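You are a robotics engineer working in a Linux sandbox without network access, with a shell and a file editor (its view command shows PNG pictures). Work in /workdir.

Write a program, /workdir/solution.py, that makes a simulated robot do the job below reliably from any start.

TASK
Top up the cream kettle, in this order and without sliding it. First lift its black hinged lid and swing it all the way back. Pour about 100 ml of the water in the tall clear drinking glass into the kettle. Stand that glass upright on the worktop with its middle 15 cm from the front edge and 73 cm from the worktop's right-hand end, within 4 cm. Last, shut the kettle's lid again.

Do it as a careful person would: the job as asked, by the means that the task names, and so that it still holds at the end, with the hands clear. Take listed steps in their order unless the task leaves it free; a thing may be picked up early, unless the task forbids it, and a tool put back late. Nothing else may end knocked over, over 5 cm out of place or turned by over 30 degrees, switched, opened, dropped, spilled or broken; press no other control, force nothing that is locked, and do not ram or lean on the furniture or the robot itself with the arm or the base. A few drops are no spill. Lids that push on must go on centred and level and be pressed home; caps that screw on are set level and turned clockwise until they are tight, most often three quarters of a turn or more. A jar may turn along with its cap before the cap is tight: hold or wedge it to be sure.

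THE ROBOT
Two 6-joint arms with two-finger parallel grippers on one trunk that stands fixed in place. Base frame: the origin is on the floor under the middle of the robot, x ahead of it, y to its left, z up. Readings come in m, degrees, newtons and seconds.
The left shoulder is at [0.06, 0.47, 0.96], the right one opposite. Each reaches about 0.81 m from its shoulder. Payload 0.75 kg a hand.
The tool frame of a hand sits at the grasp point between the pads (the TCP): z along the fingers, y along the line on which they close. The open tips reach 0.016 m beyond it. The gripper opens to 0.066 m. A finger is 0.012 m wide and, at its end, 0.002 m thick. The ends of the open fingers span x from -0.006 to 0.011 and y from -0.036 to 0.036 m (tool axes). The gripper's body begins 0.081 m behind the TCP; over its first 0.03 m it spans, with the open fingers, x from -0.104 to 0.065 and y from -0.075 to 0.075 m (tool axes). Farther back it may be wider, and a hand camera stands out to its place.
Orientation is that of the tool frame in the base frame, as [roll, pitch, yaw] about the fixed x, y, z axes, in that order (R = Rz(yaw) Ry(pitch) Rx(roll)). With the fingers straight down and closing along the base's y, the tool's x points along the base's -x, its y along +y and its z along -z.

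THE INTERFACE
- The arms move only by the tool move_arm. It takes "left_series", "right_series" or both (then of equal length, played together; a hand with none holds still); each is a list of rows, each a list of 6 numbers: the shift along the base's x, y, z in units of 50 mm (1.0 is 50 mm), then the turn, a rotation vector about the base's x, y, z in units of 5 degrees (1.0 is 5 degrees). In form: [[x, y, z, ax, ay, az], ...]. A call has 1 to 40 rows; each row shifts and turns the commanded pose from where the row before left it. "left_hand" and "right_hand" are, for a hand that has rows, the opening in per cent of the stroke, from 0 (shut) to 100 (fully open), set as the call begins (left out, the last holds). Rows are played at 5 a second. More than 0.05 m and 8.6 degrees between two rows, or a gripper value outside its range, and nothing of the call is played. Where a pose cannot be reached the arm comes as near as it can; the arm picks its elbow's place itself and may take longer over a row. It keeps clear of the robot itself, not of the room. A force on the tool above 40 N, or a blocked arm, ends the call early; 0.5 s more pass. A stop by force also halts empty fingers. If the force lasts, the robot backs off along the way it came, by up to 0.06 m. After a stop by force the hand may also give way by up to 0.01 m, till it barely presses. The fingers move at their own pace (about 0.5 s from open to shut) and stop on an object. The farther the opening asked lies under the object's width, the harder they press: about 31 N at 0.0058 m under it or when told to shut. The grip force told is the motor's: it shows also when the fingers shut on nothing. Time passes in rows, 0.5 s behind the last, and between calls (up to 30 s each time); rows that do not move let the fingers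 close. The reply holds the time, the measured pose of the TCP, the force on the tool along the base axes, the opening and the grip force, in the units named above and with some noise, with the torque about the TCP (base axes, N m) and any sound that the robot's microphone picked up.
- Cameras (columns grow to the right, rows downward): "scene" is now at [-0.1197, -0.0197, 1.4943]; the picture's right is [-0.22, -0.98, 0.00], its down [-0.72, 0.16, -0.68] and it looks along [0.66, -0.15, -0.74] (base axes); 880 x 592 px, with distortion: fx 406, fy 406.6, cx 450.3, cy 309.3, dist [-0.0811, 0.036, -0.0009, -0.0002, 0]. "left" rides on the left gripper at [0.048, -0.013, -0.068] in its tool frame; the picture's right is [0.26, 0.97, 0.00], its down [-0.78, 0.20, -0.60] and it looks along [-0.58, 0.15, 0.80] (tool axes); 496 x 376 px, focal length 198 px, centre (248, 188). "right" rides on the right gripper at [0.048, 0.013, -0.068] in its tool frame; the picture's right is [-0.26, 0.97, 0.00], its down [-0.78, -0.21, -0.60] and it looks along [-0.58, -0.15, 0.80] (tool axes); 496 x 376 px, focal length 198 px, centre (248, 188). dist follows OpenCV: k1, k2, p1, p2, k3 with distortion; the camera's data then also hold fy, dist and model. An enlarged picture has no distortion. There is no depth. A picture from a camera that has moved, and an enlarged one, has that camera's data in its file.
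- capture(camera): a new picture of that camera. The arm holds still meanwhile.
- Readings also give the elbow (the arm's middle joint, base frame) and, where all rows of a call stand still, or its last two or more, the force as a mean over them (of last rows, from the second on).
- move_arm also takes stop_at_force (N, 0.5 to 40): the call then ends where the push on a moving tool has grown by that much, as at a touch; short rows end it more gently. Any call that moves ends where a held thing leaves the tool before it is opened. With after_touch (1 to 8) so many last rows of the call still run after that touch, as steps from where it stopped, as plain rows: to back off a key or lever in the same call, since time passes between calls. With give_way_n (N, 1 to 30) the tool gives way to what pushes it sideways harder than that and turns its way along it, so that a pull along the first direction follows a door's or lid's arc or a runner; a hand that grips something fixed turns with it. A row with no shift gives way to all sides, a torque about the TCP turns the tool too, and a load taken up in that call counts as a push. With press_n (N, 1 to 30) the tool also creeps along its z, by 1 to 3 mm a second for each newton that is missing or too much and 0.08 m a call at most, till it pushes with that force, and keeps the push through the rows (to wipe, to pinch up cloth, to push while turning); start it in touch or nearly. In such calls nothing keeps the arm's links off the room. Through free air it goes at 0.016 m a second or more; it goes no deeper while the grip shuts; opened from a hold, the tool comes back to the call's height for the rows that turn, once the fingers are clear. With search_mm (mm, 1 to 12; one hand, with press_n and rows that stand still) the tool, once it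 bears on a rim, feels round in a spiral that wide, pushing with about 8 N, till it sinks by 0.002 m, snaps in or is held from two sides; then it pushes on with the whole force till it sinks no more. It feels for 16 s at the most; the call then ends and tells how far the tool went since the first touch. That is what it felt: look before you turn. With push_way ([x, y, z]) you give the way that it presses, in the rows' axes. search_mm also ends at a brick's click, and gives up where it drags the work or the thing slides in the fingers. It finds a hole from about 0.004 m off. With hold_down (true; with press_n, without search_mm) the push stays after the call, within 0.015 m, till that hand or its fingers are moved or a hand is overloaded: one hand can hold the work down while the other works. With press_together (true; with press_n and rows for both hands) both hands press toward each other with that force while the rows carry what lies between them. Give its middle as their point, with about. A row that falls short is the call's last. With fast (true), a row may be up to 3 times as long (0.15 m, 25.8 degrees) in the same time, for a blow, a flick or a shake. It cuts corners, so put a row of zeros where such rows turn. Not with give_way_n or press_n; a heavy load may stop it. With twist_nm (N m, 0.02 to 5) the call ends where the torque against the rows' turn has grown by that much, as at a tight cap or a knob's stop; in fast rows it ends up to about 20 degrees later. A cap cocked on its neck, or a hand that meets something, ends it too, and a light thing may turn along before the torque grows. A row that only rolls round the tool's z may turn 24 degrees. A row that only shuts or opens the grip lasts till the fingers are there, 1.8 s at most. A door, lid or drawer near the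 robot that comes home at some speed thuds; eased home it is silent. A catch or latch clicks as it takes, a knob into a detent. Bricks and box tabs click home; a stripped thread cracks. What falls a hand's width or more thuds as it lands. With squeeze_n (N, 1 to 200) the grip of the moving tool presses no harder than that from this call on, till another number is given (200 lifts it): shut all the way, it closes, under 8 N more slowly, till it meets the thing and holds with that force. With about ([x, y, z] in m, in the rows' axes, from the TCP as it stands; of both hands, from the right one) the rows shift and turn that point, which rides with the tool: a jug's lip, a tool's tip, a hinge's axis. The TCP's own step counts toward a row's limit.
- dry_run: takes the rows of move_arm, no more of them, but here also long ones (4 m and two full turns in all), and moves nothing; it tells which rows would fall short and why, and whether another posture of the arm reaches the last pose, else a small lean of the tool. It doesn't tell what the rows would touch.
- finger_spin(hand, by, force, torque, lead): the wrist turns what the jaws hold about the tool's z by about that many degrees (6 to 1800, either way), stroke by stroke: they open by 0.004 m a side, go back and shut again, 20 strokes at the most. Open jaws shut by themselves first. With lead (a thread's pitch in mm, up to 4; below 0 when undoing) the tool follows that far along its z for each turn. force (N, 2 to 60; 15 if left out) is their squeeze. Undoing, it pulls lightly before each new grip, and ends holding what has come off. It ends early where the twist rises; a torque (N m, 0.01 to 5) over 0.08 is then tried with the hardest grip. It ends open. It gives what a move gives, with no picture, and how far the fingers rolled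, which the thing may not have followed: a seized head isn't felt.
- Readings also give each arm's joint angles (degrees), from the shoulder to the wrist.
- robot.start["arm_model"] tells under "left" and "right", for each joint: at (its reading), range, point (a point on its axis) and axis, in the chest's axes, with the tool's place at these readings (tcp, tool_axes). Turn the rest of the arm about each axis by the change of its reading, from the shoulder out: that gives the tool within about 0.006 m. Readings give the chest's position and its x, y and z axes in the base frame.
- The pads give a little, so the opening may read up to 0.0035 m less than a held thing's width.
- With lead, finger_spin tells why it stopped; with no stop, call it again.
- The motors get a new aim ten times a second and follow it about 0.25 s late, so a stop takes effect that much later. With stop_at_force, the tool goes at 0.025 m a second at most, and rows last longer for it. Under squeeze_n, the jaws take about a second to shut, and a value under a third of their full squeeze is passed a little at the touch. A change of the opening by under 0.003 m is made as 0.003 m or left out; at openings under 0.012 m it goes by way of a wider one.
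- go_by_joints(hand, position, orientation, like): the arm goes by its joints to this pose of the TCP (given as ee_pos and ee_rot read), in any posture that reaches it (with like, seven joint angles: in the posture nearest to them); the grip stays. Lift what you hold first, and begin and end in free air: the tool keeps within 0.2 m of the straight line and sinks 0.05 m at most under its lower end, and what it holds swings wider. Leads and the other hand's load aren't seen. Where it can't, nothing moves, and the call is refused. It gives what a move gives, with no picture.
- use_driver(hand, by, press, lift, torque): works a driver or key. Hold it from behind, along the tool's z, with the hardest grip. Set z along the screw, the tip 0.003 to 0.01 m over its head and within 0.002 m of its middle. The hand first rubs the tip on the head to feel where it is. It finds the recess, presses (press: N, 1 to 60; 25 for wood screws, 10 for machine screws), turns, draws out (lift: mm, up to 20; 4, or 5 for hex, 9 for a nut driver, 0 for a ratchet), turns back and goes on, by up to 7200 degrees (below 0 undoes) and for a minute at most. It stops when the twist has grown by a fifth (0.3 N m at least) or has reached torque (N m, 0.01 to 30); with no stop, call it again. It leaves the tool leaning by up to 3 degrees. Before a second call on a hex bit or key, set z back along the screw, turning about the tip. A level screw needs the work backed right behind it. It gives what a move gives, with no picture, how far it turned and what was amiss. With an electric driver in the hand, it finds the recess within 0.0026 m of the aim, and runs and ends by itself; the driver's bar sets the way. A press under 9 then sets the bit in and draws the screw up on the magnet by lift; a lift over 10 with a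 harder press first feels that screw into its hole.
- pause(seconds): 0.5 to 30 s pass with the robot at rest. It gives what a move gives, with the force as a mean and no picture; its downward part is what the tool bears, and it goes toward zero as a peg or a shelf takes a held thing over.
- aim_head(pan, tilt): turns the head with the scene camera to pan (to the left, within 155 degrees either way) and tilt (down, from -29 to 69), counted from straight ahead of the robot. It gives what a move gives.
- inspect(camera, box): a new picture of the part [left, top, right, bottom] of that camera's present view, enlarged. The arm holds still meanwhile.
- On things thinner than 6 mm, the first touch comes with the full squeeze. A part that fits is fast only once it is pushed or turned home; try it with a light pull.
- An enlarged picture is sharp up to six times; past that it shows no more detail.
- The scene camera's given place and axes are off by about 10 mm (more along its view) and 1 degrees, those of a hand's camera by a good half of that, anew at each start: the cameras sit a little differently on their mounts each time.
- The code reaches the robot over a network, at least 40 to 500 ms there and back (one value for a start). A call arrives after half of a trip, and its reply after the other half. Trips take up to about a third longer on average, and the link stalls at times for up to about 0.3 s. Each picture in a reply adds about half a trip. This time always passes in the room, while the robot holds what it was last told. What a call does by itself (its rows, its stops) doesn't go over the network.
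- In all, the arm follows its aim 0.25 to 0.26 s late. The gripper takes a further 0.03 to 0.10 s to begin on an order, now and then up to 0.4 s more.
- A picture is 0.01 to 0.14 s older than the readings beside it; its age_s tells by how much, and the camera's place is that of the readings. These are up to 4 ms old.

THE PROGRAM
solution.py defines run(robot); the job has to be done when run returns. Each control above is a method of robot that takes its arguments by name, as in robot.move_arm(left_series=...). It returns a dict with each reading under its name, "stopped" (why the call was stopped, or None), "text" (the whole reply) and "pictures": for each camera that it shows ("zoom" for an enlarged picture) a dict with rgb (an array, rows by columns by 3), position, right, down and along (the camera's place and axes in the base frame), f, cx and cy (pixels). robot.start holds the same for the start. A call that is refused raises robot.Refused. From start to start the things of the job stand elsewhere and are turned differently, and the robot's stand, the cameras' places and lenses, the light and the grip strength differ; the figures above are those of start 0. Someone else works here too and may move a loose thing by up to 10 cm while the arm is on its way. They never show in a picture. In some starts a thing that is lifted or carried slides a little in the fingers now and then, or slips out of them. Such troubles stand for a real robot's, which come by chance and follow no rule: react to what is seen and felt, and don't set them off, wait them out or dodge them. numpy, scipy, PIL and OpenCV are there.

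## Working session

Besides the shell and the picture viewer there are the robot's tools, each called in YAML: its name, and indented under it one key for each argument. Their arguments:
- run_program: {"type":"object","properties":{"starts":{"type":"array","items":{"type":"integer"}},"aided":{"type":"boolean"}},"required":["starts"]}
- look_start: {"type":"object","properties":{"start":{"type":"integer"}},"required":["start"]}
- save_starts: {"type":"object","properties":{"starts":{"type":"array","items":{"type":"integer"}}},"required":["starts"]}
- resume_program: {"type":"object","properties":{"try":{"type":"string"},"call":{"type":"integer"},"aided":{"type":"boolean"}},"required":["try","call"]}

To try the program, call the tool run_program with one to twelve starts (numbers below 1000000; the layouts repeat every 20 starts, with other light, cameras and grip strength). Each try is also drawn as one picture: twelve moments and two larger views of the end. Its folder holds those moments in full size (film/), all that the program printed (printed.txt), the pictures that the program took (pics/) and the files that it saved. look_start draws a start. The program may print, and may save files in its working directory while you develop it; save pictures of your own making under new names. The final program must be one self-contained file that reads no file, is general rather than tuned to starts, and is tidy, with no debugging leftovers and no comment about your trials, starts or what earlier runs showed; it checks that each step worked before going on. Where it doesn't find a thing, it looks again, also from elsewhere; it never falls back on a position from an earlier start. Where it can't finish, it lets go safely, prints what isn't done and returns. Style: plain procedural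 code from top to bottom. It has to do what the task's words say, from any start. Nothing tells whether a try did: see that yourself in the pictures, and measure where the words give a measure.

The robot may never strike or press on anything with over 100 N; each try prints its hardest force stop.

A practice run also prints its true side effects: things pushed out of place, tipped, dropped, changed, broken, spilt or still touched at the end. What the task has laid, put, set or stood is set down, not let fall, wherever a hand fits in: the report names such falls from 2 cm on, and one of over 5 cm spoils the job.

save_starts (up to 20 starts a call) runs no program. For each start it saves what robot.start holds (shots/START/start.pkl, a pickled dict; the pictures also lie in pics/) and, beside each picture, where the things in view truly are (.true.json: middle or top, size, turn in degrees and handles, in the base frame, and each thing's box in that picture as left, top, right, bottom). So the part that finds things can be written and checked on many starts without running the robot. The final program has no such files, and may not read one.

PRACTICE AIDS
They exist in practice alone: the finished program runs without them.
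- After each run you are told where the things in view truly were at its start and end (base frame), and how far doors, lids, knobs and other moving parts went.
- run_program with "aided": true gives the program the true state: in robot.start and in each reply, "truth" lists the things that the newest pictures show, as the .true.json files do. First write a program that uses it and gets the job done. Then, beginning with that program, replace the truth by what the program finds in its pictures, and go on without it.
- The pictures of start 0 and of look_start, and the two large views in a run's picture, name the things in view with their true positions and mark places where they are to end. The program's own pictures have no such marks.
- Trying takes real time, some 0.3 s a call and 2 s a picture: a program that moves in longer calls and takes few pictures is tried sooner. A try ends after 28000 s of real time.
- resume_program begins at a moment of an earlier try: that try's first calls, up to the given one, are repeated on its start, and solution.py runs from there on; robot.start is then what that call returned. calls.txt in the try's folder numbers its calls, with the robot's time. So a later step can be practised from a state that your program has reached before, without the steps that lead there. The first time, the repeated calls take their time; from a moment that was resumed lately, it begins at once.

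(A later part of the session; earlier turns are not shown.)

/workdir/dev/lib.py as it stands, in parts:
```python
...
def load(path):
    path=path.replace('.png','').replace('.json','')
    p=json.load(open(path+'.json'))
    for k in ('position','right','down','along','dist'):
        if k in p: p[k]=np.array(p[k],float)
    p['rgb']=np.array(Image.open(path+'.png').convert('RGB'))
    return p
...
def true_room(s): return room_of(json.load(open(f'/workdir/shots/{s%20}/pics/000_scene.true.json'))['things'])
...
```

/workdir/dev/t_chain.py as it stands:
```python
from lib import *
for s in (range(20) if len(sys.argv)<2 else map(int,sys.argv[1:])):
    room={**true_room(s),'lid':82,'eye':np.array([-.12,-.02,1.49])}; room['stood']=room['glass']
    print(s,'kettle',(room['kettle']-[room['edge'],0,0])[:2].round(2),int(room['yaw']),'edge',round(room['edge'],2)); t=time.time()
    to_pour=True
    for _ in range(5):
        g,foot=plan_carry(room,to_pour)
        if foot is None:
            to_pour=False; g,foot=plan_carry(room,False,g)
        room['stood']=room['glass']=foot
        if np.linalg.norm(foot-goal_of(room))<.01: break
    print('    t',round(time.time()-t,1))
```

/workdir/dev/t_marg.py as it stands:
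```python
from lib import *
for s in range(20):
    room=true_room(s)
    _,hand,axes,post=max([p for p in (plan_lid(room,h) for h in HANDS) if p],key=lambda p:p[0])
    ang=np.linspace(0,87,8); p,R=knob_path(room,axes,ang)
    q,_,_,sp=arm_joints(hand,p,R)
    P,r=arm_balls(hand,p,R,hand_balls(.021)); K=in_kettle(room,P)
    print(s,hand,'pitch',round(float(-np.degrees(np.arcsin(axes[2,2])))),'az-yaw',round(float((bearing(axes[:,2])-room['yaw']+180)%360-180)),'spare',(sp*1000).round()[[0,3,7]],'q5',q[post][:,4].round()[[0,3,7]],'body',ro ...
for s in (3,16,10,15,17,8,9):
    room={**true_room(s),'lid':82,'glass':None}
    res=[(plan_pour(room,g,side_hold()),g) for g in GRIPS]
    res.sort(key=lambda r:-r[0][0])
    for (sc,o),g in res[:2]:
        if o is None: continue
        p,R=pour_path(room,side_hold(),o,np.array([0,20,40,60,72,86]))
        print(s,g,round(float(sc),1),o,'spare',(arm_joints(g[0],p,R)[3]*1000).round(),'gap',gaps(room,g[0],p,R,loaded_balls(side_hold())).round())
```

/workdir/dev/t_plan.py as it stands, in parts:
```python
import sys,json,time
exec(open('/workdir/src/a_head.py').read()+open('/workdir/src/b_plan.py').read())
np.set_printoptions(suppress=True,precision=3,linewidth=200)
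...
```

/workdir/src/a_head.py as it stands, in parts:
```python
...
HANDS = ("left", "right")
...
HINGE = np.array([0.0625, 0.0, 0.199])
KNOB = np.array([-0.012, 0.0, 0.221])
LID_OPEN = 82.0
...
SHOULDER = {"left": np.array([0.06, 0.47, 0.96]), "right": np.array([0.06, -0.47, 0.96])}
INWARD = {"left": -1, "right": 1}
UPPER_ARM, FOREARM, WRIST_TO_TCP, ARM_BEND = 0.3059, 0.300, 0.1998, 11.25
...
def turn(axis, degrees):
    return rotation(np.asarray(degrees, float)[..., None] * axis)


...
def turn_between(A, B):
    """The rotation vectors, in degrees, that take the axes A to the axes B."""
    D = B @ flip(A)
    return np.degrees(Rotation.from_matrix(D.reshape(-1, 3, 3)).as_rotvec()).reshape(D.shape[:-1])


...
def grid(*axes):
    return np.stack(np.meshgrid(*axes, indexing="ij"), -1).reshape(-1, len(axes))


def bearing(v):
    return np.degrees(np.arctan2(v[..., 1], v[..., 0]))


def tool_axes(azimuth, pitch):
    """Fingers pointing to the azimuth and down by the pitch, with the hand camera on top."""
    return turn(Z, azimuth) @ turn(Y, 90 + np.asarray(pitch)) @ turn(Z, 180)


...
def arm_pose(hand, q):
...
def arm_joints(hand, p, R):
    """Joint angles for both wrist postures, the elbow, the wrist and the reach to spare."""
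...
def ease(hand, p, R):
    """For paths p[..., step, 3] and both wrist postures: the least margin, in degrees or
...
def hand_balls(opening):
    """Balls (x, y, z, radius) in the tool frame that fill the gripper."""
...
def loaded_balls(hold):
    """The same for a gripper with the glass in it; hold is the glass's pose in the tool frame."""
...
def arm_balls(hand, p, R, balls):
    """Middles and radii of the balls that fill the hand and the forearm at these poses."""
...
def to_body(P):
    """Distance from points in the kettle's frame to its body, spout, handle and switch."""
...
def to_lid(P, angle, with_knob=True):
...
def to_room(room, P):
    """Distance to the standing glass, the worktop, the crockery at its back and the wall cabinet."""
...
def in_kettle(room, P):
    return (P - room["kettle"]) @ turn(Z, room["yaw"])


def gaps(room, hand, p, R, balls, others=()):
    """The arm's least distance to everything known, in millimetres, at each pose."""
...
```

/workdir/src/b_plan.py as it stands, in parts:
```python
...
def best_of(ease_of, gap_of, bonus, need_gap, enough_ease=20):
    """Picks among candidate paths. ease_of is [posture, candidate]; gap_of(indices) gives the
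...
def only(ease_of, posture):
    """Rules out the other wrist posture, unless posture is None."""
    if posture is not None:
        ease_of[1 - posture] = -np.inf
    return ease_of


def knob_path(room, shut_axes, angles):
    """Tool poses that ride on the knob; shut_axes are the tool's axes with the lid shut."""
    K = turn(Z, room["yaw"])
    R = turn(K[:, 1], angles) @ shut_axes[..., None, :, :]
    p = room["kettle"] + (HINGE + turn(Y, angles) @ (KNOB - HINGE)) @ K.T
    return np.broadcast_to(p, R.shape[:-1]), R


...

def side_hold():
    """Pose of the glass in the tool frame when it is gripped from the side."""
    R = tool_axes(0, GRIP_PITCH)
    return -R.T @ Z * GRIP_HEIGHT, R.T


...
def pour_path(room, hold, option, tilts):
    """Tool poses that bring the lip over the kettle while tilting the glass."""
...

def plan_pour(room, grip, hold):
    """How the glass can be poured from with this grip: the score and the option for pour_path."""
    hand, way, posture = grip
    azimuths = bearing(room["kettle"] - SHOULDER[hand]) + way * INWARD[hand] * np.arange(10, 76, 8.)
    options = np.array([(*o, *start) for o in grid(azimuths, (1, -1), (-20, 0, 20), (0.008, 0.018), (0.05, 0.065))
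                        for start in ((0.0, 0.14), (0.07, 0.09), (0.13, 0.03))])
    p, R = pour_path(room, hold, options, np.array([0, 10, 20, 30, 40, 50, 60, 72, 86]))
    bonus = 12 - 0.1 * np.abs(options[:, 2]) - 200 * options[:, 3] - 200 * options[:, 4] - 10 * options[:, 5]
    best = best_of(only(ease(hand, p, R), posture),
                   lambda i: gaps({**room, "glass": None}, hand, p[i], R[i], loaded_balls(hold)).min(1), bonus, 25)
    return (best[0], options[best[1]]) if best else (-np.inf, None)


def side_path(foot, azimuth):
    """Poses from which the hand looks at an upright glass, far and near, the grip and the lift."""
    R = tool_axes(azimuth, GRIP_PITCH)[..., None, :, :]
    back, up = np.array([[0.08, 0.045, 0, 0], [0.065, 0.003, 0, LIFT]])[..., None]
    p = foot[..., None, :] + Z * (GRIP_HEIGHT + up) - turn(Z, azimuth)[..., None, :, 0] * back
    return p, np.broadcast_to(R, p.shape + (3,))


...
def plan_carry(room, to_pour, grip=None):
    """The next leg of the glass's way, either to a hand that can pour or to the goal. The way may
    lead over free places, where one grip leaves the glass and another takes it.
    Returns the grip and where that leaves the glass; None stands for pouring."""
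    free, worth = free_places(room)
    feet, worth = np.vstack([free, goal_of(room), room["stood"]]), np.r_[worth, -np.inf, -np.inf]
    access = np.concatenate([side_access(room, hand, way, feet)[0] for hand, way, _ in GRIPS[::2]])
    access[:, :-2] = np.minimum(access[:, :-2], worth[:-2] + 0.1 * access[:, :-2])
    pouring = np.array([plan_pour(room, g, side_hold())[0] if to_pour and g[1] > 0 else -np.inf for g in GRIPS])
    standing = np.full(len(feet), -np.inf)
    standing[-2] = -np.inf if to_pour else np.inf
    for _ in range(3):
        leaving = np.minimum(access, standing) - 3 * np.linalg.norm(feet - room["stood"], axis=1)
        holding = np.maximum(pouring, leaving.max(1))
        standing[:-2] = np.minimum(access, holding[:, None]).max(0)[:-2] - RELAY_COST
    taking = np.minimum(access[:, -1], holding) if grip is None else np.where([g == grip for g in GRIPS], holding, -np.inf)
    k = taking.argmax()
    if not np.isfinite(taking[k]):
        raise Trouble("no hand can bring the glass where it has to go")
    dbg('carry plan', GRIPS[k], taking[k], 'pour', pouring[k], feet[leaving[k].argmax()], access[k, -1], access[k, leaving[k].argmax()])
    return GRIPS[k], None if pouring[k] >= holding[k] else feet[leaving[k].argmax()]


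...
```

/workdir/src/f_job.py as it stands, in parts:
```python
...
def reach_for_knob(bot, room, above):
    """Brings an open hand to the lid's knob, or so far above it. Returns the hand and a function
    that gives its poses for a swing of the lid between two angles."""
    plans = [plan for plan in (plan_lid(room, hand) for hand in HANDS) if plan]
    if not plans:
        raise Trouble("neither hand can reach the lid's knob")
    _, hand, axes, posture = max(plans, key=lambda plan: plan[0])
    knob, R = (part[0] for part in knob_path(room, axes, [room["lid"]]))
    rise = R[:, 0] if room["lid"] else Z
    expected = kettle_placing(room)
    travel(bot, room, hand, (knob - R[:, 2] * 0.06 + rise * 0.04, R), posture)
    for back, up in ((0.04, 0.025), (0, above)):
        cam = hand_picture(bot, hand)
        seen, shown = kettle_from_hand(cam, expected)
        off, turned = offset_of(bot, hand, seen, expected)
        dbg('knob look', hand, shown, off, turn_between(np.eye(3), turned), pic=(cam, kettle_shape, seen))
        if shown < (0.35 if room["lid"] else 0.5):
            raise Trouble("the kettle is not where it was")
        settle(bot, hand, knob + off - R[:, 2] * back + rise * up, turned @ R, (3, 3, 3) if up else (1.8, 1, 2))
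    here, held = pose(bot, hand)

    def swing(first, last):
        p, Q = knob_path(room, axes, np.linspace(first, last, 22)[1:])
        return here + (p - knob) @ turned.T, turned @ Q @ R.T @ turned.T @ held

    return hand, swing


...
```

```bash
cd /workdir && python3 - <<'E'
s=open('src/b_plan.py').read()
old=s[s.index("def knob_path"):s.index("def side_hold")]
new='''def knob_path(room, options, angles):
    """Tool poses that ride on the knob. An option gives the fingers' azimuth and pitch with the
    lid shut, and how far toward their tips the knob lies."""
    K = turn(Z, room["yaw"])
    R = turn(K[:, 1], angles) @ tool_axes(options[..., 0], options[..., 1])[..., None, :, :]
    knob = room["kettle"] + (HINGE + turn(Y, angles) @ (KNOB - HINGE)) @ K.T
    return knob - R[..., 2] * options[..., 2, None, None], R


def plan_lid(room, hand):
    """How this hand can take the knob and swing the lid: (score, hand, option, posture) or None."""
    options = grid(bearing(room["kettle"] - SHOULDER[hand]) + np.arange(-70, 71, 4.),
                   (10, 13, 16, 20, 24, 30, 36), (0.002, 0.008))
    angles = np.r_[0, 0, np.linspace(0, LID_OPEN + 2, 8), LID_OPEN]
    p, R = knob_path(room, options, angles)
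    p = p - R[..., 2] * np.r_[0.06, 0.03, [0] * 8, 0.06][:, None] + Z * np.r_[0.035, 0.02, [0] * 9][:, None]

    def gap_of(i):
        P, r = arm_balls(hand, p[i], R[i], hand_balls(0.021))
        K = in_kettle(room, P)
        d = np.minimum(to_body(K) - 0.004, to_lid(K, angles[:, None], False))
        return 1000 * (np.minimum(d, to_room(room, P) - 0.02) - r).min((1, 2))

    best = best_of(ease(hand, p, R), gap_of, -0.3 * np.abs(options[:, 1] - 22) - 600 * options[:, 2], 4)
    return best and (best[0], hand, options[best[1]], best[2])


'''
s=s.replace(old,new)
s=s.replace('''grid(azimuths, (1, -1), (-20, 0, 20), (0.008, 0.018), (0.05, 0.065))''','''grid(azimuths, (1, -1), range(-40, 41, 20), (0.008, 0.018), (0.05, 0.065, 0.08))''')
s=s.replace('''plan_pour(room, g, side_hold())[0] if to_pour and g[1] > 0 else -np.inf''','''plan_pour(room, g, side_hold())[0] if to_pour else -np.inf''')
s=s.replace('''- 200 * options[:, 4] - 10 * options[:, 5]
''','''- 200 * options[:, 4] - 10 * options[:, 5]
    bonus += 3 * (way - 1)
''')
open('src/b_plan.py','w').write(s)
s=open('src/f_job.py').read()
s=s.replace("_, hand, axes, posture = max(plans","_, hand, option, posture = max(plans").replace('knob_path(room, axes, ','knob_path(room, option, ')
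open('src/f_job.py','w').write(s)
E
cd dev && sed -i 's/_,hand,axes,post=/_,hand,opt,post=/; s/p,R=knob_path(room,axes,ang)/p,R=knob_path(room,opt,ang); axes=R[0]/; s/print(s,hand,/print(s,hand,opt[2],/; s/for s in (3,16,10,15,17,8,9)/for s in (3,16,13,15,17)/' t_marg.py && python3 t_marg.py; python3 t_chain.py 3 16 8 9 | cut -c1-150
```

```text
0 left 0.008 pitch 13 az-yaw -98 spare [ 50.  76. 124.] q5 [39. 27. 30.] body 12 lid 5 room 122
1 right 0.002 pitch 16 az-yaw 70 spare [ 70.  83. 146.] q5 [69. 55. 21.] body 13 lid 6 room 151
2 right 0.002 pitch 24 az-yaw 116 spare [70. 55. 64.] q5 [54. 66. 69.] body 17 lid 5 room 40
3 right 0.002 pitch 20 az-yaw -114 spare [ 64. 120. 179.] q5 [55. 44. 67.] body 17 lid 6 room 66
4 left 0.002 pitch 20 az-yaw -60 spare [121.  79.  49.] q5 [40. 42. 60.] body 17 lid 5 room 128
5 right 0.002 pitch 20 az-yaw 116 spare [ 87. 144. 199.] q5 [54. 47. 73.] body 17 lid 6 room 114
6 left 0.008 pitch 13 az-yaw -104 spare [57. 35. 25.] q5 [41. 50. 50.] body 11 lid 5 room 122
7 left 0.002 pitch 24 az-yaw -123 spare [ 51. 118. 170.] q5 [53. 39. 72.] body 12 lid 5 room 146
8 left 0.008 pitch 13 az-yaw -105 spare [70. 54. 51.] q5 [36. 45. 47.] body 11 lid 5 room 132
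9 left 0.002 pitch 20 az-yaw -101 spare [70. 52. 50.] q5 [-30. -42. -49.] body 17 lid 6 room 131
10 right 0.002 pitch 20 az-yaw -126 spare [105. 102. 123.] q5 [62. 73. 79.] body 6 lid 6 room 134
11 right 0.002 pitch 20 az-yaw 125 spare [ 47. 107. 144.] q5 [51. 43. 77.] body 9 lid 6 room 138
12 left 0.008 pitch 13 az-yaw -114 spare [ 39.  74. 106.] q5 [30. 22. 50.] body 11 lid 5 room 145
13 left 0.002 pitch 24 az-yaw 63 spare [ 65.  67. 110.] q5 [66. 54. 36.] body 17 lid 5 room 94
14 left 0.002 pitch 16 az-yaw -122 spare [ 48.  96. 127.] q5 [40. 35. 68.] body 13 lid 5 room 142
15 left 0.008 pitch 13 az-yaw -128 spare [ 54.  98. 108.] q5 [33. 38. 76.] body 8 lid 5 room 119
16 left 0.002 pitch 20 az-yaw 115 spare [52. 61. 82.] q5 [31. 36. 48.] body 17 lid 6 room 147
17 right 0.002 pitch 24 az-yaw -126 spare [ 62.  75. 101.] q5 [46. 53. 66.] body 6 lid 5 room 74
18 left 0.002 pitch 16 az-yaw -77 spare [ 60.  82. 156.] q5 [69. 54. 23.] body 13 lid 6 room 151
19 right 0.002 pitch 20 az-yaw 109 spare [ 89. 141. 205.] q5 [50. 37. 57.] body 17 lid 6 room 125
3 ('left', 1, 0) -11.1 [-59.6966   1.      20.       0.018    0.05     0.07     0.09  ] spare [15. 19. 21. 23. 18. 14.] gap [31. 33. 28. 22. 26. 16.]
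3 ('left', -1, 1) -28.2 [-31.6966   1.       0.       0.018    0.05     0.13     0.03  ] spare [76. 67. 56. 51. 48. 46.] gap [34. 30.  7.  7.  8. 10.]
16 ('left', -1, 1) -4.1 [-26.6034   1.       0.       0.018    0.065    0.07     0.09  ] spare [44. 47. 50. 56. 53. 51.] gap [30. 31. 21. 23. 24. 21.]
16 ('left', 1, 0) -5.1 [-54.6034   1.      20.       0.018    0.065    0.07     0.09  ] spare [18. 21. 24. 27. 21. 17.] gap [24. 27. 30. 29. 41. 31.]
13 ('left', 1, 0) 11.6 [-65.0781   1.      20.       0.018    0.065    0.07     0.09  ] spare [64. 77. 88. 97. 95. 94.] gap [25. 29. 31. 31. 39. 28.]
13 ('left', 1, 1) -13.0 [-81.0781   1.      20.       0.018    0.065    0.       0.14  ] spare [14. 28. 48. 74. 77. 84.] gap [52. 17. 31. 26. 38. 41.]
15 ('right', 1, 0) 8.8 [ 53.8911  -1.     -20.       0.018    0.065    0.07     0.09  ] spare [46. 50. 53. 56. 51. 46.] gap [24. 28. 31. 29. 42. 54.]
15 ('right', -1, 1) 5.1 [ 9.8911 -1.      0.      0.018   0.08    0.13    0.03  ] spare [131.  97.  71.  60.  55.  51.] gap [75. 37. 28. 40. 41. 40.]
17 ('right', 1, 0) 9.6 [ 48.6675  -1.     -20.       0.008    0.08     0.13     0.03  ] spare [68. 71. 64. 57. 51. 46.] gap [45. 33. 25. 42. 39. 28.]
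17 ('right', -1, 1) -1.7 [20.6675 -1.      0.      0.018   0.065   0.07    0.09  ] spare [79. 84. 88. 95. 92. 90.] gap [29. 31. 23. 24. 24. 22.]
3 kettle [ 0.16 -0.05] -165 edge 0.34
    carry plan ('right', -1, 0) -18.52 pour -inf [0.415 0.11  0.91 ] 17.83 12.59
    carry plan ('left', 1, 0) -11.07 pour -11.07 [0.415 0.11  0.91 ] 18.83 12.69
    carry plan ('left', 1, 0) 18.58 pour -inf [0.49 0.15 0.91] 18.83 18.83
    t 1.6
16 kettle [ 0.2 -0. ] -142 edge 0.34
    carry plan ('right', 1, 0) -10.44 pour -inf [ 0.415 -0.17   0.91 ] 18.83 18.83
    carry plan ('left', -1, 1) -4.1 pour -4.1 [ 0.415 -0.17   0.91 ] -2.86 -2.86
    carry plan ('left', -1, 1) 16.85 pour -inf [0.49 0.15 0.91] -2.86 17.83
    t 1.3
8 kettle [ 0.11 -0.1 ] 20 edge 0.29
    carry plan ('right', 1, 1) 14.4 pour 14.4 [ 0.465 -0.34   0.91 ] 18.83 18.83
    carry plan ('right', 1, 1) 5.9 pour -inf [ 0.465 -0.34   0.91 ] 18.83 18.83
    carry plan ('right', -1, 0) 11.97 pour -inf [0.44 0.1  0.91] 17.83 13.29
    t 1.2
9 kettle [ 0.11 -0.12] 19 edge 0.24
    carry plan ('right', 1, 1) 14.4 pour 14.4 [ 0.335 -0.31   0.91 ] 18.8 18.8
    carry plan ('right', 1, 1) 10.2 pour -inf [ 0.335 -0.31   0.91 ] 18.8 18.8
    carry plan ('right', -1, 0) 16.2 pour -inf [0.39 0.15 0.91] 17.83 17.59
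    t 1.4
```

```bash
cd /workdir/dev && cat > t_p3.py <<'E'
from lib import *
hold=side_hold()
for s in (3,16):
    room={**true_room(s),'lid':82,'glass':None}
    for hand in HANDS:
      for lipz in (.05,.065,.08,.1,.12):
        az0=bearing(room["kettle"] - SHOULDER[hand])
        options=np.array([(*o,*st) for o in grid(az0+np.arange(-60,61,5.),(1,-1),range(-40,41,20),(.008,.018,.026),(lipz,)) for st in ((0.0, 0.14), (0.07, 0.09), (0.13, 0.03),(.05,.05))])
        p,R=pour_path(room,hold,options,np.array([0, 10, 20, 30, 40, 50, 60, 72, 82]))
        b=best_of(ease(hand,p,R),lambda i:gaps(room,hand,p[i],R[i],loaded_balls(hold)).min(1),np.zeros(len(options)),25)
        if b:
            o=options[b[1]]; q,_,_,sp=arm_joints(hand,p[b[1]],R[b[1]])
            print(s,hand,lipz,round(float(b[0]),1),'off',(o[0]-az0)*INWARD[hand],o[1:],'post',b[2],'spare',(sp*1000).round()[::2],'gap',gaps(room,hand,p[b[1]],R[b[1]],loaded_balls(hold)).round()[::2],'q4',q[b[2]][::4,3].round(),'q5',q[b[2]][::4,4].round())
E
python3 t_p3.py
```

```text
3 left 0.05 2.5 off 10.0 [ 1.    20.     0.026  0.05   0.07   0.09 ] post 0 spare [10. 14. 17. 20. 12.] gap [36. 37. 32. 26. 27.] q4 [ 38.   1. -35.] q5 [48. 44. 48.]
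3 left 0.065 -0.4 off -0.0 [1.    0.    0.018 0.065 0.13  0.03 ] post 0 spare [13. 34. 42. 46. 47.] gap [30. 37. 22. 23. 23.] q4 [ 32. -18. -72.] q5 [39. 20. 18.]
3 left 0.08 2.9 off -5.0 [1.    0.    0.026 0.08  0.13  0.03 ] post 0 spare [19. 32. 36. 38. 37.] gap [45. 53. 27. 26. 28.] q4 [ 25. -29. -69.] q5 [35. 26. 25.]
3 left 0.1 -2.7 off -5.0 [1.    0.    0.026 0.1   0.13  0.03 ] post 0 spare [10. 23. 27. 29. 28.] gap [65. 60. 26. 24. 35.] q4 [ 22. -25. -60.] q5 [41. 30. 27.]
3 left 0.12 -9.0 off -10.0 [1.    0.    0.026 0.12  0.13  0.03 ] post 0 spare [16. 21. 19. 19. 17.] gap [85. 60. 21. 17. 28.] q4 [ 13. -32. -59.] q5 [39. 37. 35.]
3 right 0.05 -12.5 off 25.0 [-1.     0.     0.018  0.05   0.05   0.05 ] post 0 spare [24. 47. 66. 79. 85.] gap [11. 12.  8.  8. 11.] q4 [56. 60. 97.] q5 [53. 29. 17.]
3 right 0.065 -13.5 off 25.0 [-1.     0.     0.026  0.065  0.05   0.05 ] post 0 spare [10. 34. 52. 65. 72.] gap [19. 18. 12. 20. 22.] q4 [52. 54. 85.] q5 [57. 32. 17.]
3 right 0.08 -17.6 off 30.0 [ -1.    -20.      0.008   0.08    0.05    0.05 ] post 0 spare [25. 34. 42. 50. 54.] gap [ 5. 20.  8.  3.  4.] q4 [58. 32. -3.] q5 [61. 47. 33.]
3 right 0.1 -8.1 off 20.0 [ -1.    -20.      0.008   0.1     0.05    0.05 ] post 0 spare [47. 49. 49. 52. 49.] gap [ 8. 25. 10.  2.  4.] q4 [ 53.  17. -24.] q5 [50. 43. 39.]
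3 right 0.12 -0.6 off 20.0 [ -1.    -20.      0.008   0.12    0.05    0.05 ] post 0 spare [36. 37. 37. 39. 36.] gap [23. 33. 21. 13. 15.] q4 [ 50.  16. -21.] q5 [53. 47. 44.]
16 left 0.05 4.7 off -5.0 [ 1.    20.     0.026  0.05   0.07   0.09 ] post 0 spare [61. 51. 41. 34. 16.] gap [34. 35. 32. 26. 29.] q4 [ 19. -26. -52.] q5 [28. 42. 60.]
16 left 0.065 12.2 off -20.0 [1.    0.    0.026 0.065 0.07  0.09 ] post 1 spare [44. 46. 49. 54. 49.] gap [36. 37. 25. 22. 25.] q4 [160. 122.  97.] q5 [-33. -39. -44.]
16 left 0.08 13.1 off -20.0 [1.    0.    0.026 0.08  0.07  0.09 ] post 1 spare [36. 38. 41. 47. 42.] gap [42. 42. 25. 30. 30.] q4 [161. 125. 100.] q5 [-37. -41. -44.]
16 left 0.1 7.5 off -20.0 [1.    0.    0.026 0.1   0.07  0.09 ] post 1 spare [24. 27. 31. 38. 33.] gap [56. 49. 27. 28. 38.] q4 [163. 129. 104.] q5 [-41. -43. -45.]
16 left 0.12 8.3 off -35.0 [  1.    -20.      0.026   0.12    0.13    0.03 ] post 0 spare [31. 32. 32. 39. 45.] gap [85. 52. 23. 29. 42.] q4 [ -37.  -78. -111.] q5 [41. 47. 42.]
```

```bash
cd /workdir && python3 - <<'E'
s=open('src/b_plan.py').read()
old=s[s.index("def plan_pour"):s.index("def side_path")]
new='''def plan_pour(room, grip, hold):
    """How the glass can be poured from with this grip: the score and the option for pour_path."""
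    hand, way, posture = grip
    azimuths = bearing(room["kettle"] - SHOULDER[hand]) + way * INWARD[hand] * np.arange(-4, 70, 7.)
    ends = grid(azimuths, (1, -1), (-20, 0, 20), (0.008, 0.016, 0.024), (0.05, 0.065, 0.08))
    options = np.array([(*end, *start) for end in ends for start in ((0, 0.13), (0.07, 0.08), (0.1, 0.04), (0.13, 0.02))])
    p, R = pour_path(room, hold, options, np.array([0, 10, 20, 30, 40, 50, 60, 72, 84]))
    roll = arm_joints(hand, p[:, 0], R[:, 0])[0][posture, :, 3]
    margin = np.where(roll * way * (1 - 2 * posture) > 10, only(ease(hand, p, R), posture), -np.inf)
    bonus = 9 + 3 * way - 0.1 * np.abs(options[:, 2]) - 200 * options[:, 3] - 200 * options[:, 4] - 10 * options[:, 5]
    best = best_of(margin, lambda i: gaps({**room, "glass": None}, hand, p[i], R[i], loaded_balls(hold)).min(1), bonus, 24)
    return (best[0], options[best[1]]) if best else (-np.inf, None)


'''
s=s.replace(old,new)
open('src/b_plan.py','w').write(s)
E
cd dev && python3 t_marg.py | tail -10; python3 t_chain.py 3 16 8 9 | cut -c1-150
```

```text
3 ('left', 1, 0) -3.0 [-59.6966   1.      20.       0.024    0.05     0.07     0.08  ] spare [17. 19. 20. 21. 16. 11.] gap [35. 35. 28. 25. 32. 22.]
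3 ('left', -1, 1) -22.9 [-32.6966   1.       0.       0.024    0.05     0.07     0.08  ] spare [42. 44. 45. 49. 47. 45.] gap [38. 16.  5.  6.  7. 10.]
16 ('left', -1, 1) 1.4 [-20.6034   1.       0.       0.024    0.065    0.1      0.04  ] spare [81. 67. 55. 50. 47. 44.] gap [52. 38. 22. 22. 23. 22.]
16 ('left', 1, 0) -0.9 [-40.6034   1.      20.       0.024    0.05     0.07     0.08  ] spare [65. 54. 43. 35. 24. 14.] gap [32. 32. 29. 25. 35. 25.]
13 ('left', 1, 0) 13.5 [-57.0781   1.      20.       0.024    0.05     0.07     0.08  ] spare [101. 105. 108. 110. 105. 101.] gap [30. 30. 28. 23. 34. 27.]
13 ('left', -1, 1) -14.5 [-23.0781   1.       0.       0.024    0.05     0.07     0.08  ] spare [137. 135. 135. 138. 135. 131.] gap [38. 15.  4.  6.  7. 10.]
15 ('right', 1, 0) 11.5 [ 53.8911  -1.     -20.       0.024    0.065    0.07     0.08  ] spare [52. 55. 57. 58. 53. 49.] gap [26. 29. 32. 31. 42. 55.]
15 ('right', -1, 1) 5.8 [19.8911 -1.      0.      0.016   0.08    0.1     0.04  ] spare [104.  90.  78.  73.  70.  66.] gap [44. 26. 27. 39. 42. 45.]
17 ('right', 1, 0) 12.5 [ 41.6675  -1.     -20.       0.016    0.065    0.1      0.04  ] spare [98. 89. 76. 66. 58. 50.] gap [47. 28. 24. 32. 36. 24.]
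17 ('right', -1, 1) 1.8 [14.6675 -1.      0.      0.024   0.065   0.07    0.08  ] spare [90. 87. 86. 89. 86. 82.] gap [34. 35. 19. 22. 23. 23.]
3 kettle [ 0.16 -0.05] -165 edge 0.34
    carry plan ('right', -1, 0) -10.47 pour -inf [0.415 0.11  0.91 ] 17.83 12.59
    carry plan ('left', 1, 0) -3.02 pour -3.02 [0.415 0.11  0.91 ] 18.83 12.69
    carry plan ('left', 1, 0) 18.58 pour -inf [0.49 0.15 0.91] 18.83 18.83
    t 2.1
16 kettle [ 0.2 -0. ] -142 edge 0.34
    carry plan ('right', 1, 0) -4.99 pour -inf [ 0.395 -0.19   0.91 ] 18.83 16.88
    carry plan ('left', -1, 1) 1.37 pour 1.37 [ 0.395 -0.19   0.91 ] 6.78 6.78
    carry plan ('left', -1, 1) 16.77 pour -inf [0.49 0.15 0.91] 6.78 17.83
    t 1.8
8 kettle [ 0.11 -0.1 ] 20 edge 0.29
    carry plan ('right', 1, 1) 14.4 pour 14.4 [ 0.465 -0.34   0.91 ] 18.83 18.83
    carry plan ('right', 1, 1) 5.9 pour -inf [ 0.465 -0.34   0.91 ] 18.83 18.83
    carry plan ('right', -1, 0) 11.97 pour -inf [0.44 0.1  0.91] 17.83 13.29
    t 1.4
9 kettle [ 0.11 -0.12] 19 edge 0.24
    carry plan ('right', 1, 1) 14.4 pour 14.4 [ 0.335 -0.31   0.91 ] 18.8 18.8
    carry plan ('right', 1, 1) 10.2 pour -inf [ 0.335 -0.31   0.91 ] 18.8 18.8
    carry plan ('right', -1, 0) 16.2 pour -inf [0.39 0.15 0.91] 17.83 17.59
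    t 1.5
```

```bash
cd /workdir && ls runs/013_start2 | head -80 | tr '\n' ' '; head -c 1500 runs/013_start2/calls.txt; cat runs/013_start2/moves.txt | cut -c1-150 | tail -32; cat dev/x_fric.py | head -40
```

```text
calls.txt d01.pkl d01_kettle.jpg d02.pkl d02_glass.jpg d03.pkl d03_knob_look.jpg d04.pkl d04_knob_look.jpg d05.pkl d05_kettle.jpg d06.pkl d06_glass.jpg d07.pkl d07_glass_look.jpg d08.pkl d08_glass_look.jpg d09.pkl d09_glass_look.jpg d10.pkl d10_held.jpg d11.pkl d11_held.jpg d12.pkl d12_pouring.jpg d13.pkl d13_held.jpg d14.pkl d14_held.jpg d15.pkl d15_level.jpg d16.pkl d16_held.jpg d17.pkl d17_pouring.jpg d18.pkl d18_held.jpg d19.pkl d19_held.jpg d20.pkl d20_level.jpg d21.pkl d21_held.jpg d22.pkl d22_held.jpg d23.pkl d23_kettle.jpg d24.pkl d24_glass.jpg d25.pkl d25_glass_look.jpg d26.pkl d26_glass_look.jpg d27.pkl d27_glass_look.jpg d28.pkl d28_held.jpg d29.pkl d29_TROUBLE.jpg film film.png log.txt moves.txt pics printed.txt solution.py 1 1.4 s aim_head
2 1.5 s capture
3 3.2 s aim_head
4 3.4 s capture
5 4.8 s aim_head
6 4.9 s capture
7 5.3 s capture
8 5.6 s inspect
9 6.4 s capture
10 7.0 s inspect
11 11.3 s go_by_joints
12 14.6 s move_arm
13 14.8 s capture
14 16.8 s move_arm
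15 16.9 s capture
16 19.3 s move_arm
17 20.6 s move_arm
18 25.0 s move_arm
19 31.4 s move_arm
20 32.8 s move_arm
21 35.5 s move_arm
22 37.1 s move_arm
23 41.3 s move_arm
24 41.4 s capture
25 41.8 s inspect
26 42.5 s capture
27 43.1 s inspect
28 45.7 s go_by_joints
29 49.0 s move_arm
30 49.2 s capture
31 51.9 s move_arm
32 53.1 s move_arm
33 54.4 s move_arm
34 55.7 s move_arm
35 56.0 s capture
36 57.4 s move_arm
37 57.5 s capture
38 59.5 s move_arm
39 61.1 s move_arm
40 63.0 s move_arm
41 63.2 s inspect
42 68.6 s move_arm
43 68.7 s inspect
44 72.8 s move_arm
45 77.9 s move_arm
46 78.0 s inspect
47 81.8 s pause
48 86.1 s move_arm
49 91.2 s move_arm
50 91.4 s inspect
51 93.5 s move_arm
52 93.6 s inspect
53 99.0 s move_arm
54 99.2 s inspect
55 103.5 s move_arm
56 107.9 s move_arm
57 108.1 s inspect
58 111.8 s pause
59 116.3 s move_arm
60 121.3 s move_arm
61 121.5 s inspect
62 123.8 s move_arm
63 123.9 s inspect
64 127.4 s move_arm
65 127.5 s inspect
66 129.3 s move_arm
67 130.6 s move_arm
68 130.8 s inspect
69 133.1 s move_arm
70 135.6 s move_arm
71 137.0 s move_arm
72 139.5 s move_arm
73 142.8 s move_arm
74 143.0 s capture
75 143.3 s inspect
76 144.0 s capture
77 144.7 s inspect
78 147.6 s go_by_joints
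79 154.0 s move_arm
80 154.2 s capture[33] right d 2 err [-0.   0.4  2.7] q [-15.  -7. 136.] dq [-0.2 -0.1 -0.   0.  -0.6 -0.3] qerr [-0.   -0.2  -0.31 -0.21 -0.36  0.22] play [-1.  -1.  -
[34] right d 3 err [ 0.3 -0.4 -2.3] q [-15.  -7. 136.] dq [ 0.   0.2  0.3  0.2  0.4 -0.2] qerr [-0.04  0.31  0.22  0.31  0.15 -0.28] play [-0.9  1.   
[36] right d 3 err [-0.6  0.3 -0.1] q [-15.  -5. 137.] dq [-0.4  1.3  0.8  2.1 -1.6 -2.6] qerr [ 0.01 -0.01 -0.09 -0.32 -0.12  0.17] play [-1.  1.  1.
[38] right d 45 err [-0.7 -0.9  0.2] q [ -6.  -3. 135.] dq [ 9.4  2.4 -2.6  6.2  7.5 -0.3] qerr [-0.26 -0.01  0.1  -0.03 -0.37 -0.2 ] play [ 1.  1. -1
[40] right d 30 err [-0.7  0.2 -5.4] q [ -6.  -7. 132.] dq [ 0.  -4.1 -2.6 -3.8 -0.1  7.7] qerr [ 0.17  0.33  0.45 -0.02  0.51 -0.29] play [ 1. -1. -1
[42] right d 423 err [  8.1   7.2 -12.8] q [54.  7. 80.] dq [ 59.3  12.  -50.5 -30.6  20.4  60. ] qerr [ 0.02  2.16 -1.34 -1.7   0.14  0.21] play [ 1.
[44] right d 44 err [ 1.1  1.4 -0.8] q [43. 19. 74.] dq [-10.8  12.6  -6.9  27.6 -22.9  35.7] qerr [ 0.42 -0.68  0.71 -0.82  2.08  0.17] play [-1.  1.
[45] right d 13 err [-1.   0.1  0.7] q [42. 21. 73.] dq [-1.1  1.8 -1.8  5.8 -4.3 10.6] qerr [ 0.18 -0.45  0.55  0.05  0.65 -0.31] play [-1.  1. -1.  
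[48] right d 54 err [ 1.1  1.9 -4.3] q [53.  8. 74.] dq [ 11.3 -14.    3.9 -36.   21.2 -40.3] qerr [-0.67  1.71 -2.48 -0.32 -3.69  1.24] play [ 1. -1.
[49] right d 417 err [ -6.3 -11.2  18.5] q [ -8. -12. 130.] dq [-57.6 -18.2  55.9  32.9 -12.8 -60.2] qerr [-2.98 -2.41 -0.23 -0.68 -3.6   1.46] play [
[51] right d 31 err [ 0.2 -0.5 -1.5] q [ -3. -10. 131.] dq [ 4.4  2.5  0.8 -0.1  5.4 -0.7] qerr [ 0.02  0.04  0.07 -0.18  0.28 -0.15] play [ 1.   1.  
[53] right d 417 err [ 2.   1.3 -5.3] q [54.  7. 77.] dq [ 56.9  16.4 -54.  -31.6  14.3  58.4] qerr [-0.17  0.6  -0.14  0.05 -0.39  0.26] play [ 1.   
[55] right d 53 err [-0.1  1.  -2.3] q [43. 20. 74.] dq [-10.9  13.2  -3.8  33.2 -20.5  34.8] qerr [ 0.53 -1.03  1.07 -1.57  2.35  0.2 ] play [-1.  1.
[56] right d 12 err [1.3 1.2 0.7] q [42. 22. 72.] dq [-1.   1.9 -1.8  5.6 -3.8  8.2] qerr [ 0.05  0.18 -0.52 -0.3   0.31  0.25] play [-1.  1. -1.  1. 
[59] right d 55 err [ 0.8  0.6 -3.8] q [53.  8. 74.] dq [ 11.6 -15.    5.3 -37.1  22.  -43.8] qerr [-0.87  1.6  -2.41  0.05 -4.11  0.94] play [ 1. -1.
[60] right d 411 err [-6.  -9.9 14. ] q [ -7. -13. 129.] dq [-57.4 -19.5  54.7  30.7 -12.9 -56.1] qerr [-2.61 -1.99  0.08 -0.27 -3.04  0.56] play [-1.
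[62] right d 36 err [-0.8 -0.6  1.5] q [ -3. -10. 131.] dq [ 4.1  3.3  1.9  1.9  5.2 -3.9] qerr [-0.13 -0.33 -0.03 -0.32 -0.13  0.7 ] play [ 1.  1.  1
[64] right d 134 err [ 2.7 -1.3 -0.1] q [ 16. -12. 130.] dq [19.7 -2.5 -0.9 -2.5 -0.8  4. ] qerr [-0.45  0.36 -0.12  0.39 -0.25 -0.64] play [ 1.  1. -
[66] right d 14 err [-1.   1.   2.9] q [ 17. -11. 131.] dq [ 0.3  1.4  1.5  1.6  0.8 -3.7] qerr [ 0.35 -0.51 -0.36 -0.73  0.3   1.12] play [ 1.  1.  1
[67] right d 3 err [-1.6  1.  -1.5] q [ 17. -11. 132.] dq [-0.4  0.5  0.4  0.7 -0.3 -1.1] qerr [ 0.28 -0.02  0.46  0.56  0.22 -0.15] play [-1.  1.  1.
[69] right d 13 err [-0.7 -1.6 -1.1] q [ 16.  -9. 133.] dq [-0.5  1.9  0.6  1.2  0.1 -3.8] qerr [-0.29 -0.07  0.18 -0.32 -0.24 -0.19] play [-1.  1.  1
[72] right d 65 err [0.9 1.2 6.9] q [  2. -13. 137.] dq [-14.1  -4.6   3.5  -8.  -11.5  -0.5] qerr [ 0.17 -0.69 -0.53  0.27 -0.13  0.15] play [-1. -1.
[73] right d 302 err [3.1 0.3 3.9] q [  5. -39. 109.] dq [  2.6 -27.  -26.7   0.1  -0.   -0. ] qerr [ 0.02  0.82 -1.2  -0.17 -0.07 -0.17] play [ 1. -1
[79] left d 754 err [ -2.5  -3.  -20.4] q [78. 32. 71.] dq [ 72.5  69.6 -40.    0.   -0.5  -0.7] qerr [ 0.23  1.49  0.55 -0.83 -0.32  0.92] play [-1. 
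[81] left d 57 err [-0.2  1.  -0.6] q [75. 41. 64.] dq [-2.3  9.2 -7.2 -6.3 -2.6  5.3] qerr [-0.06 -0.24  0.51 -0.38 -0.26  0.43] play [-1.  1. -1. -1
[83] left d 3 err [ 0.4 -0.7  2.3] q [75. 41. 64.] dq [ 0.1  0.5  0.5 -5.4 -0.5  6.2] qerr [ 0.04  0.05 -0.18 -1.16  0.14  1.05] play [ 0.9  1.   1.  
[84] left d 2 err [-0.5  0.  -1.4] q [75. 41. 64.] dq [-0.  -0.   0.2  1.2 -0.1 -1.1] qerr [ 0.02  0.07 -0.27  2.06  0.11 -1.9 ] play [-0.5 -0.6  1.  
[85] left d 1 err [ 0.3 -0.7  1.9] q [75. 41. 64.] dq [-0.  -0.1  0.3 -2.1 -0.1  1.9] qerr [ 0.04  0.07 -0.26 -0.49  0.14  0.54] play [-1. -1.  1. -1.
[86] left d 2 err [-0.9 -0.3 -0.9] q [75. 41. 65.] dq [-0.  -0.1  0.3  0.5 -0.1 -0.5] qerr [ 0.06  0.02  0.26 -1.05 -0.16  0.89] play [-1. -1.  1.  1.
[88] left d 45 err [ 0.8  1.7 -4.9] q [73. 53. 43.] dq [ -1.9  11.4 -22.9  27.8   3.7 -30.3] qerr [-0.15 -0.28  1.3  -0.92 -0.6   1.1 ] play [-1.  1. 
[89] left d 5 err [-0.1  0.4 -0.2] q [74. 53. 41.] dq [ 0.1  0.3 -1.3  0.9  0.6 -1.1] qerr [ 0.1   0.11 -0.35  0.36  0.66 -0.24] play [ 1.  1. -1.  1.
[91] left d 30 err [-0.5 -0.9 -7.7] q [74. 53. 36.] dq [ 0.  -0.3 -5.3  7.1  3.7 -8.2] qerr [ 0.01  0.47  0.26  0.01 -0.26  0.32] play [ 1.   0.7 -1. 

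def run(robot):
    import pickle
    bot = {"robot": robot, "now": robot.start, "heard": []}
    room = dict(edge=.3, end=-.58, kettle=np.array([.45, -.03, .91]), yaw=0, lid=0, glass=None)
    rng = np.random.default_rng(1); log = []
    for hand in HANDS:
        s = INWARD[hand]
        p0 = np.array([.33, -s * .07, 1.26]); R0 = tool_axes(s * 10, 22)
        q0 = arm_joints(hand, p0, R0)[0][0 if hand == 'left' else 1]
        for qq in (folded(q0), q0):
            p, R = arm_pose(hand, qq)
            call(bot, "go_by_joints", hand=hand, position=p.tolist(), like=np.insert(qq, 2, 0).tolist(), orientation=Rotation.from_matrix(R).as_euler("xyz", degrees=True).tolist())
            log.append((hand, qq, joints(bot, hand), pose(bot, hand), bot['now'][hand + '_ft_force'], bot['now'][hand + '_ft_torque'], 0))
        q = q0.copy(); sg = np.ones(6)
        for k in range(45):
            if k % 5 == 0: sg = np.where(np.abs(q - q0) > 2, -np.sign(q - q0), rng.choice([-1, 1], 6))
            n = 1 if k < 30 else 4
            q = q + sg * (0.7 if k < 30 else 1.2)
            p1, R1 = arm_pose(hand, q)
            row = np.r_[(p1 - p) / .05, turn_between(R, R1) / 5] / n; p, R = p1, R1
            call(bot, 'move_arm', **{hand + '_series': [row.tolist()] * n})
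            log.append((hand, q, joints(bot, hand), pose(bot, hand), bot['now'][hand + '_ft_force'], bot['now'][hand + '_ft_torque'], n))
        qq = folded(q0); p, R = arm_pose(hand, qq)
        call(bot, "go_by_joints", hand=hand, position=p.tolist(), like=np.insert(qq, 2, 0).tolist(), orientation=Rotation.from_matrix(R).as_euler("xyz", degrees=True).tolist())
        log.append((hand, qq, joints(bot, hand), pose(bot, hand), bot['now'][hand + '_ft_force'], bot['now'][hand + '_ft_torque'], 0))
    pickle.dump(log, open('fric.pkl', 'wb'))
```

```bash
cd /workdir/dev && cat > a4.py <<'E'
from lib import *
def jac(hand,q):
    p,R=arm_pose(hand,q); J=[]
    for d in np.eye(6)*1e-3:
        p1,R1=arm_pose(hand,q+d); J.append(np.r_[(p1-p)/np.radians(1e-3),turn_between(R,R1)/1e-3])
    return np.array(J).T
if __name__=='__main__':
  for r in range(3):
    log=pickle.load(open(f'../runs/012_start{r}/fric.pkl','rb'))
    for hand in HANDS:
        T=np.array([jac(hand,q).T@np.r_[F,M] for h,qc,q,_,F,M,n in log if h==hand and n])
        print(r,hand,'max',T.max(0).round(2),'min',T.min(0).round(2))
E
python3 a4.py; tail -5 ../runs/013_start2/log.txt | cut -c1-300; tail -4 ../runs/013_start2/moves.txt
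```

```text
0 left max [3.21 3.66 4.58 1.38 4.66 0.04] min [-3.66 -2.56 -3.82 -1.13 -3.88 -0.1 ]
0 right max [2.55 3.77 3.88 1.51 4.06 0.09] min [-2.13 -2.68 -3.54 -1.17 -3.66 -0.1 ]
1 left max [3.63 3.93 4.02 1.4  4.15 0.07] min [-2.9  -2.65 -3.85 -1.   -4.16 -0.09]
1 right max [3.24 4.06 4.7  1.64 4.83 0.11] min [-2.89 -3.09 -4.11 -1.3  -4.57 -0.12]
2 left max [3.12 4.2  4.73 1.65 4.51 0.08] min [-3.32 -2.98 -4.04 -1.18 -4.05 -0.08]
2 right max [2.89 3.5  4.25 1.37 4.16 0.1 ] min [-2.25 -2.52 -3.4  -1.04 -3.67 -0.09]
[89] at glass [-0.0001  0.0004 -0.0002] [-5.3, 28.2, 1.3]
[90] glass grip 0.059 33.0
[92] d28 held left [ 0.0026 -0.0012 -0.004 ] [-0.4373 -0.3841  0.0007] 0.938 0.059
[93] STOPPED move_arm stopped in row 3 (left hand): the force on the tool passed its limit at 40 N (the readings are from after the stop); the commanded pose is now the measured one
[94] d29 TROUBLE the left arm was stopped: stopped in row 3 (left hand): the force on the tool passed its limit at 40 N (the readings are from after the stop); the commanded pose is now the measured one
[86] left d 2 err [-0.9 -0.3 -0.9] q [75. 41. 65.] dq [-0.  -0.1  0.3  0.5 -0.1 -0.5] qerr [ 0.06  0.02  0.26 -1.05 -0.16  0.89] play [-1. -1.  1.  1. -1. -1.]
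[88] left d 45 err [ 0.8  1.7 -4.9] q [73. 53. 43.] dq [ -1.9  11.4 -22.9  27.8   3.7 -30.3] qerr [-0.15 -0.28  1.3  -0.92 -0.6   1.1 ] play [-1.  1. -1.  1.  1. -1.]
[89] left d 5 err [-0.1  0.4 -0.2] q [74. 53. 41.] dq [ 0.1  0.3 -1.3  0.9  0.6 -1.1] qerr [ 0.1   0.11 -0.35  0.36  0.66 -0.24] play [ 1.  1. -1.  1.  1. -1.]
[91] left d 30 err [-0.5 -0.9 -7.7] q [74. 53. 36.] dq [ 0.  -0.3 -5.3  7.1  3.7 -8.2] qerr [ 0.01  0.47  0.26  0.01 -0.26  0.32] play [ 1.   0.7 -1.   1.   1.  -1. ]
```

```bash
cd /workdir/dev && cat > a5.py <<'E'
from a4 import *
log=pickle.load(open(f'../runs/012_start1/fric.pkl','rb'))
prev=None
for h,qc,q,_,F,M,n in log[:34]:
    J=jac(h,q); p,R=arm_pose(h,q)
    Tw=(J.T@np.r_[F,np.cross(-R[:,2]*WRIST_TO_TCP,F)])[:3]
    if prev is not None: print((qc-q).round(1),'F',np.round(F),'tcp',(J.T@np.r_[F,0,0,0])[:3].round(1),'wr',Tw.round(1),'M',(J.T@np.r_[0,0,0,M])[3:].round(2))
    prev=q
E
python3 a5.py
```

```text
[ 0.2 -0.2 -0.6 -0.2 -0.  -0.1] F [ -2.  16. -12.] tcp [-3.5  0.4  4.2] wr [-0.6 -1.7  2.1] M [ 0.01 -0.41  0.01]
[-0.2  0.1 -0.1 -0.2 -0.2 -0.4] F [-2. -1.  6.] tcp [ 1.3 -2.6 -2.3] wr [ 1.  -2.1 -1.7] M [-0.13  0.43  0.  ]
[-0.3 -0.  -0.5  0.1 -0.1 -0.5] F [-3.  6. -3.] tcp [-0.7 -0.4  1.2] wr [ 0.4 -1.2  0.4] M [-0.14 -0.09  0.01]
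[-0.3 -0.  -0.1  0.2 -0.  -0.2] F [-2.  1.  5.] tcp [ 0.7 -2.8 -1.9] wr [ 0.7 -2.5 -1.6] M [-0.14  0.42 -0.03]
[-0.1 -0.1  0.3 -0.2 -0.2  0.1] F [-1. -1.  7.] tcp [ 0.8 -2.9 -2.5] wr [ 0.5 -2.3 -1.9] M [-0.1   0.47  0.02]
[-0.3 -0.6  0.9 -0.1 -0.8  0. ] F [-2. -1.  5.] tcp [ 1.  -2.2 -1.8] wr [ 0.8 -1.8 -1.4] M [-0.15  0.47 -0.05]
[ 0.1 -1.3 -0.1 -0.6 -0.   0.4] F [ 2.  2. -2.] tcp [-1.4  0.8  1. ] wr [-0.9  0.5  0.6] M [ 0.18 -0.48  0.03]
[ 0.  -2.  -0.3 -0.5 -0.   0.2] F [ 1.  1. -6.] tcp [-0.6  2.9  2.3] wr [-0.5  2.4  1.8] M [ 0.12 -0.17  0.  ]
[ 0.  -2.4 -0.8 -0.3  0.2 -0.2] F [ 2. -2. -7.] tcp [-0.5  4.1  2.6] wr [-0.7  3.8  2.3] M [ 0.15 -0.41 -0.02]
[ 0.1 -2.6 -0.5 -0.5 -0.   0.1] F [ 3. -3. -6.] tcp [-0.4  3.9  2.1] wr [-0.9  3.8  2. ] M [ 0.15 -0.32  0.01]
[ 0.  -2.4 -0.7 -0.2  0.1 -0.3] F [ 2. -1. -7.] tcp [-0.3  3.8  2.6] wr [-0.5  3.4  2.2] M [ 0.13 -0.38  0.02]
[-0.3 -1.6 -0.7 -0.2  0.2 -0.1] F [ 2. -9.  2.] tcp [ 1.8  1.8 -0.6] wr [0.2 2.7 0.2] M [ 0.17 -0.11  0.03]
[-0.3 -0.9 -0.9 -0.2  0.2  0. ] F [ -2.  10. -10.] tcp [-2.   1.6  3.5] wr [-0.3  0.3  2.1] M [ 0.14 -0.41 -0.02]
[-0.1 -0.2 -1.1 -0.7  0.5  0.2] F [ -3.  14. -11.] tcp [-2.7  1.   4. ] wr [-0.2 -0.7  2.2] M [ 0.18 -0.44  0.02]
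[-0.2 -0.1 -1.  -0.4  0.1  0.1] F [ -4.  16. -12.] tcp [-3.   0.6  4.1] wr [-0.1 -1.3  2.2] M [ 0.11 -0.39 -0.  ]
[-0.2 -0.1 -0.8 -0.3  0.3  0.1] F [ -5.  16. -11.] tcp [-2.9  0.1  3.8] wr [ 0.1 -1.8  1.9] M [ 0.19 -0.42 -0.02]
[ 0.1 -0.9 -0.   0.1 -0.3 -0.3] F [ 1. -5.  6.] tcp [ 1.1 -1.3 -2.1] wr [ 0.2 -0.6 -1.4] M [-0.13  0.46 -0.02]
[ 0.1 -1.6  0.1 -0.  -0.3  0. ] F [  4. -11.   6.] tcp [ 1.8  0.4 -2.3] wr [-0.2  1.6 -1. ] M [-0.08  0.46  0.01]
[ 0.1 -2.3 -0.1  0.2 -0.2 -0.3] F [  5. -21.  10.] tcp [ 4.   1.3 -3.7] wr [ 0.3  3.6 -1.4] M [-0.11  0.44  0.  ]
[ 0.3 -2.4  0.3 -0.2 -0.3 -0.3] F [  4. -19.  10.] tcp [ 3.6  0.8 -3.7] wr [ 0.2  3.  -1.5] M [-0.13  0.45 -0.  ]
[ 0.2 -2.4  0.3 -0.1 -0.4 -0.2] F [  5. -20.  11.] tcp [ 3.6  0.9 -4. ] wr [-0.   3.3 -1.6] M [-0.01  0.45  0.02]
[ 0.2 -2.3 -0.6 -0.  -0.3 -0.2] F [ 2. -6. -4.] tcp [1.  3.6 1.4] wr [-0.1  3.8  1.6] M [-0.12  0.18  0.02]
[ 0.3 -2.3 -0.8 -0.  -0.2 -0.2] F [ 0. -3. -6.] tcp [0.5 3.6 2.2] wr [0.  3.4 2. ] M [-0.14  0.42 -0.05]
[ 0.3 -2.3 -0.7 -0.  -0.1 -0.3] F [ 1. -4. -4.] tcp [0.8 3.1 1.5] wr [0.  3.1 1.5] M [-0.14  0.48 -0.01]
[ 0.4 -2.4 -0.6 -0.3 -0.3  0.3] F [-1. -2. -6.] tcp [0.7 3.  2.1] wr [0.3 2.7 1.7] M [-0.14  0.33 -0.03]
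[ 0.3 -2.1 -0.8 -0.1 -0.2  0. ] F [ 0. -2. -6.] tcp [0.2 3.3 2.3] wr [-0.   2.9  1.9] M [-0.13  0.29 -0.01]
[ 0.  -1.4 -0.5 -0.4  0.3  0. ] F [ 1. -2. -2.] tcp [0.2 1.9 1. ] wr [-0.2  1.8  0.9] M [ 0.14 -0.35  0.07]
[-0.2 -0.7  0.1 -0.4  0.3 -0.1] F [ 2. -5.  7.] tcp [ 0.3 -1.6 -2.5] wr [-0.5 -0.6 -1.5] M [ 0.11 -0.35  0.06]
[-0.1 -0.  -0.1 -0.6  0.4  0.1] F [ 1. -0.  5.] tcp [-0.1 -1.9 -1.7] wr [-0.2 -1.5 -1.3] M [ 0.12 -0.45 -0.  ]
[-0.1  0.4 -0.6 -0.5  0.5 -0.1] F [-0. -1.  5.] tcp [ 0.4 -2.2 -2. ] wr [ 0.2 -1.7 -1.5] M [ 0.16 -0.33  0.02]
[-0.3  0.3 -0.5 -0.4  0.4 -0.1] F [ 0. -1.  6.] tcp [ 0.  -2.5 -2.2] wr [-0.1 -1.9 -1.7] M [ 0.19 -0.42  0.02]
[ 0.3 -1.   0.1 -0.8 -0.3  0.3] F [ 1. -6.  6.] tcp [ 1.2 -1.  -2.3] wr [ 0.  -0.  -1.3] M [0.14 0.49 0.03]
[ 0.1 -2.2  0.4 -0.6 -0.5  0.5] F [  3. -19.  10.] tcp [ 3.5  1.4 -3.4] wr [ 0.2  3.4 -1.4] M [0.15 0.43 0.  ]
```

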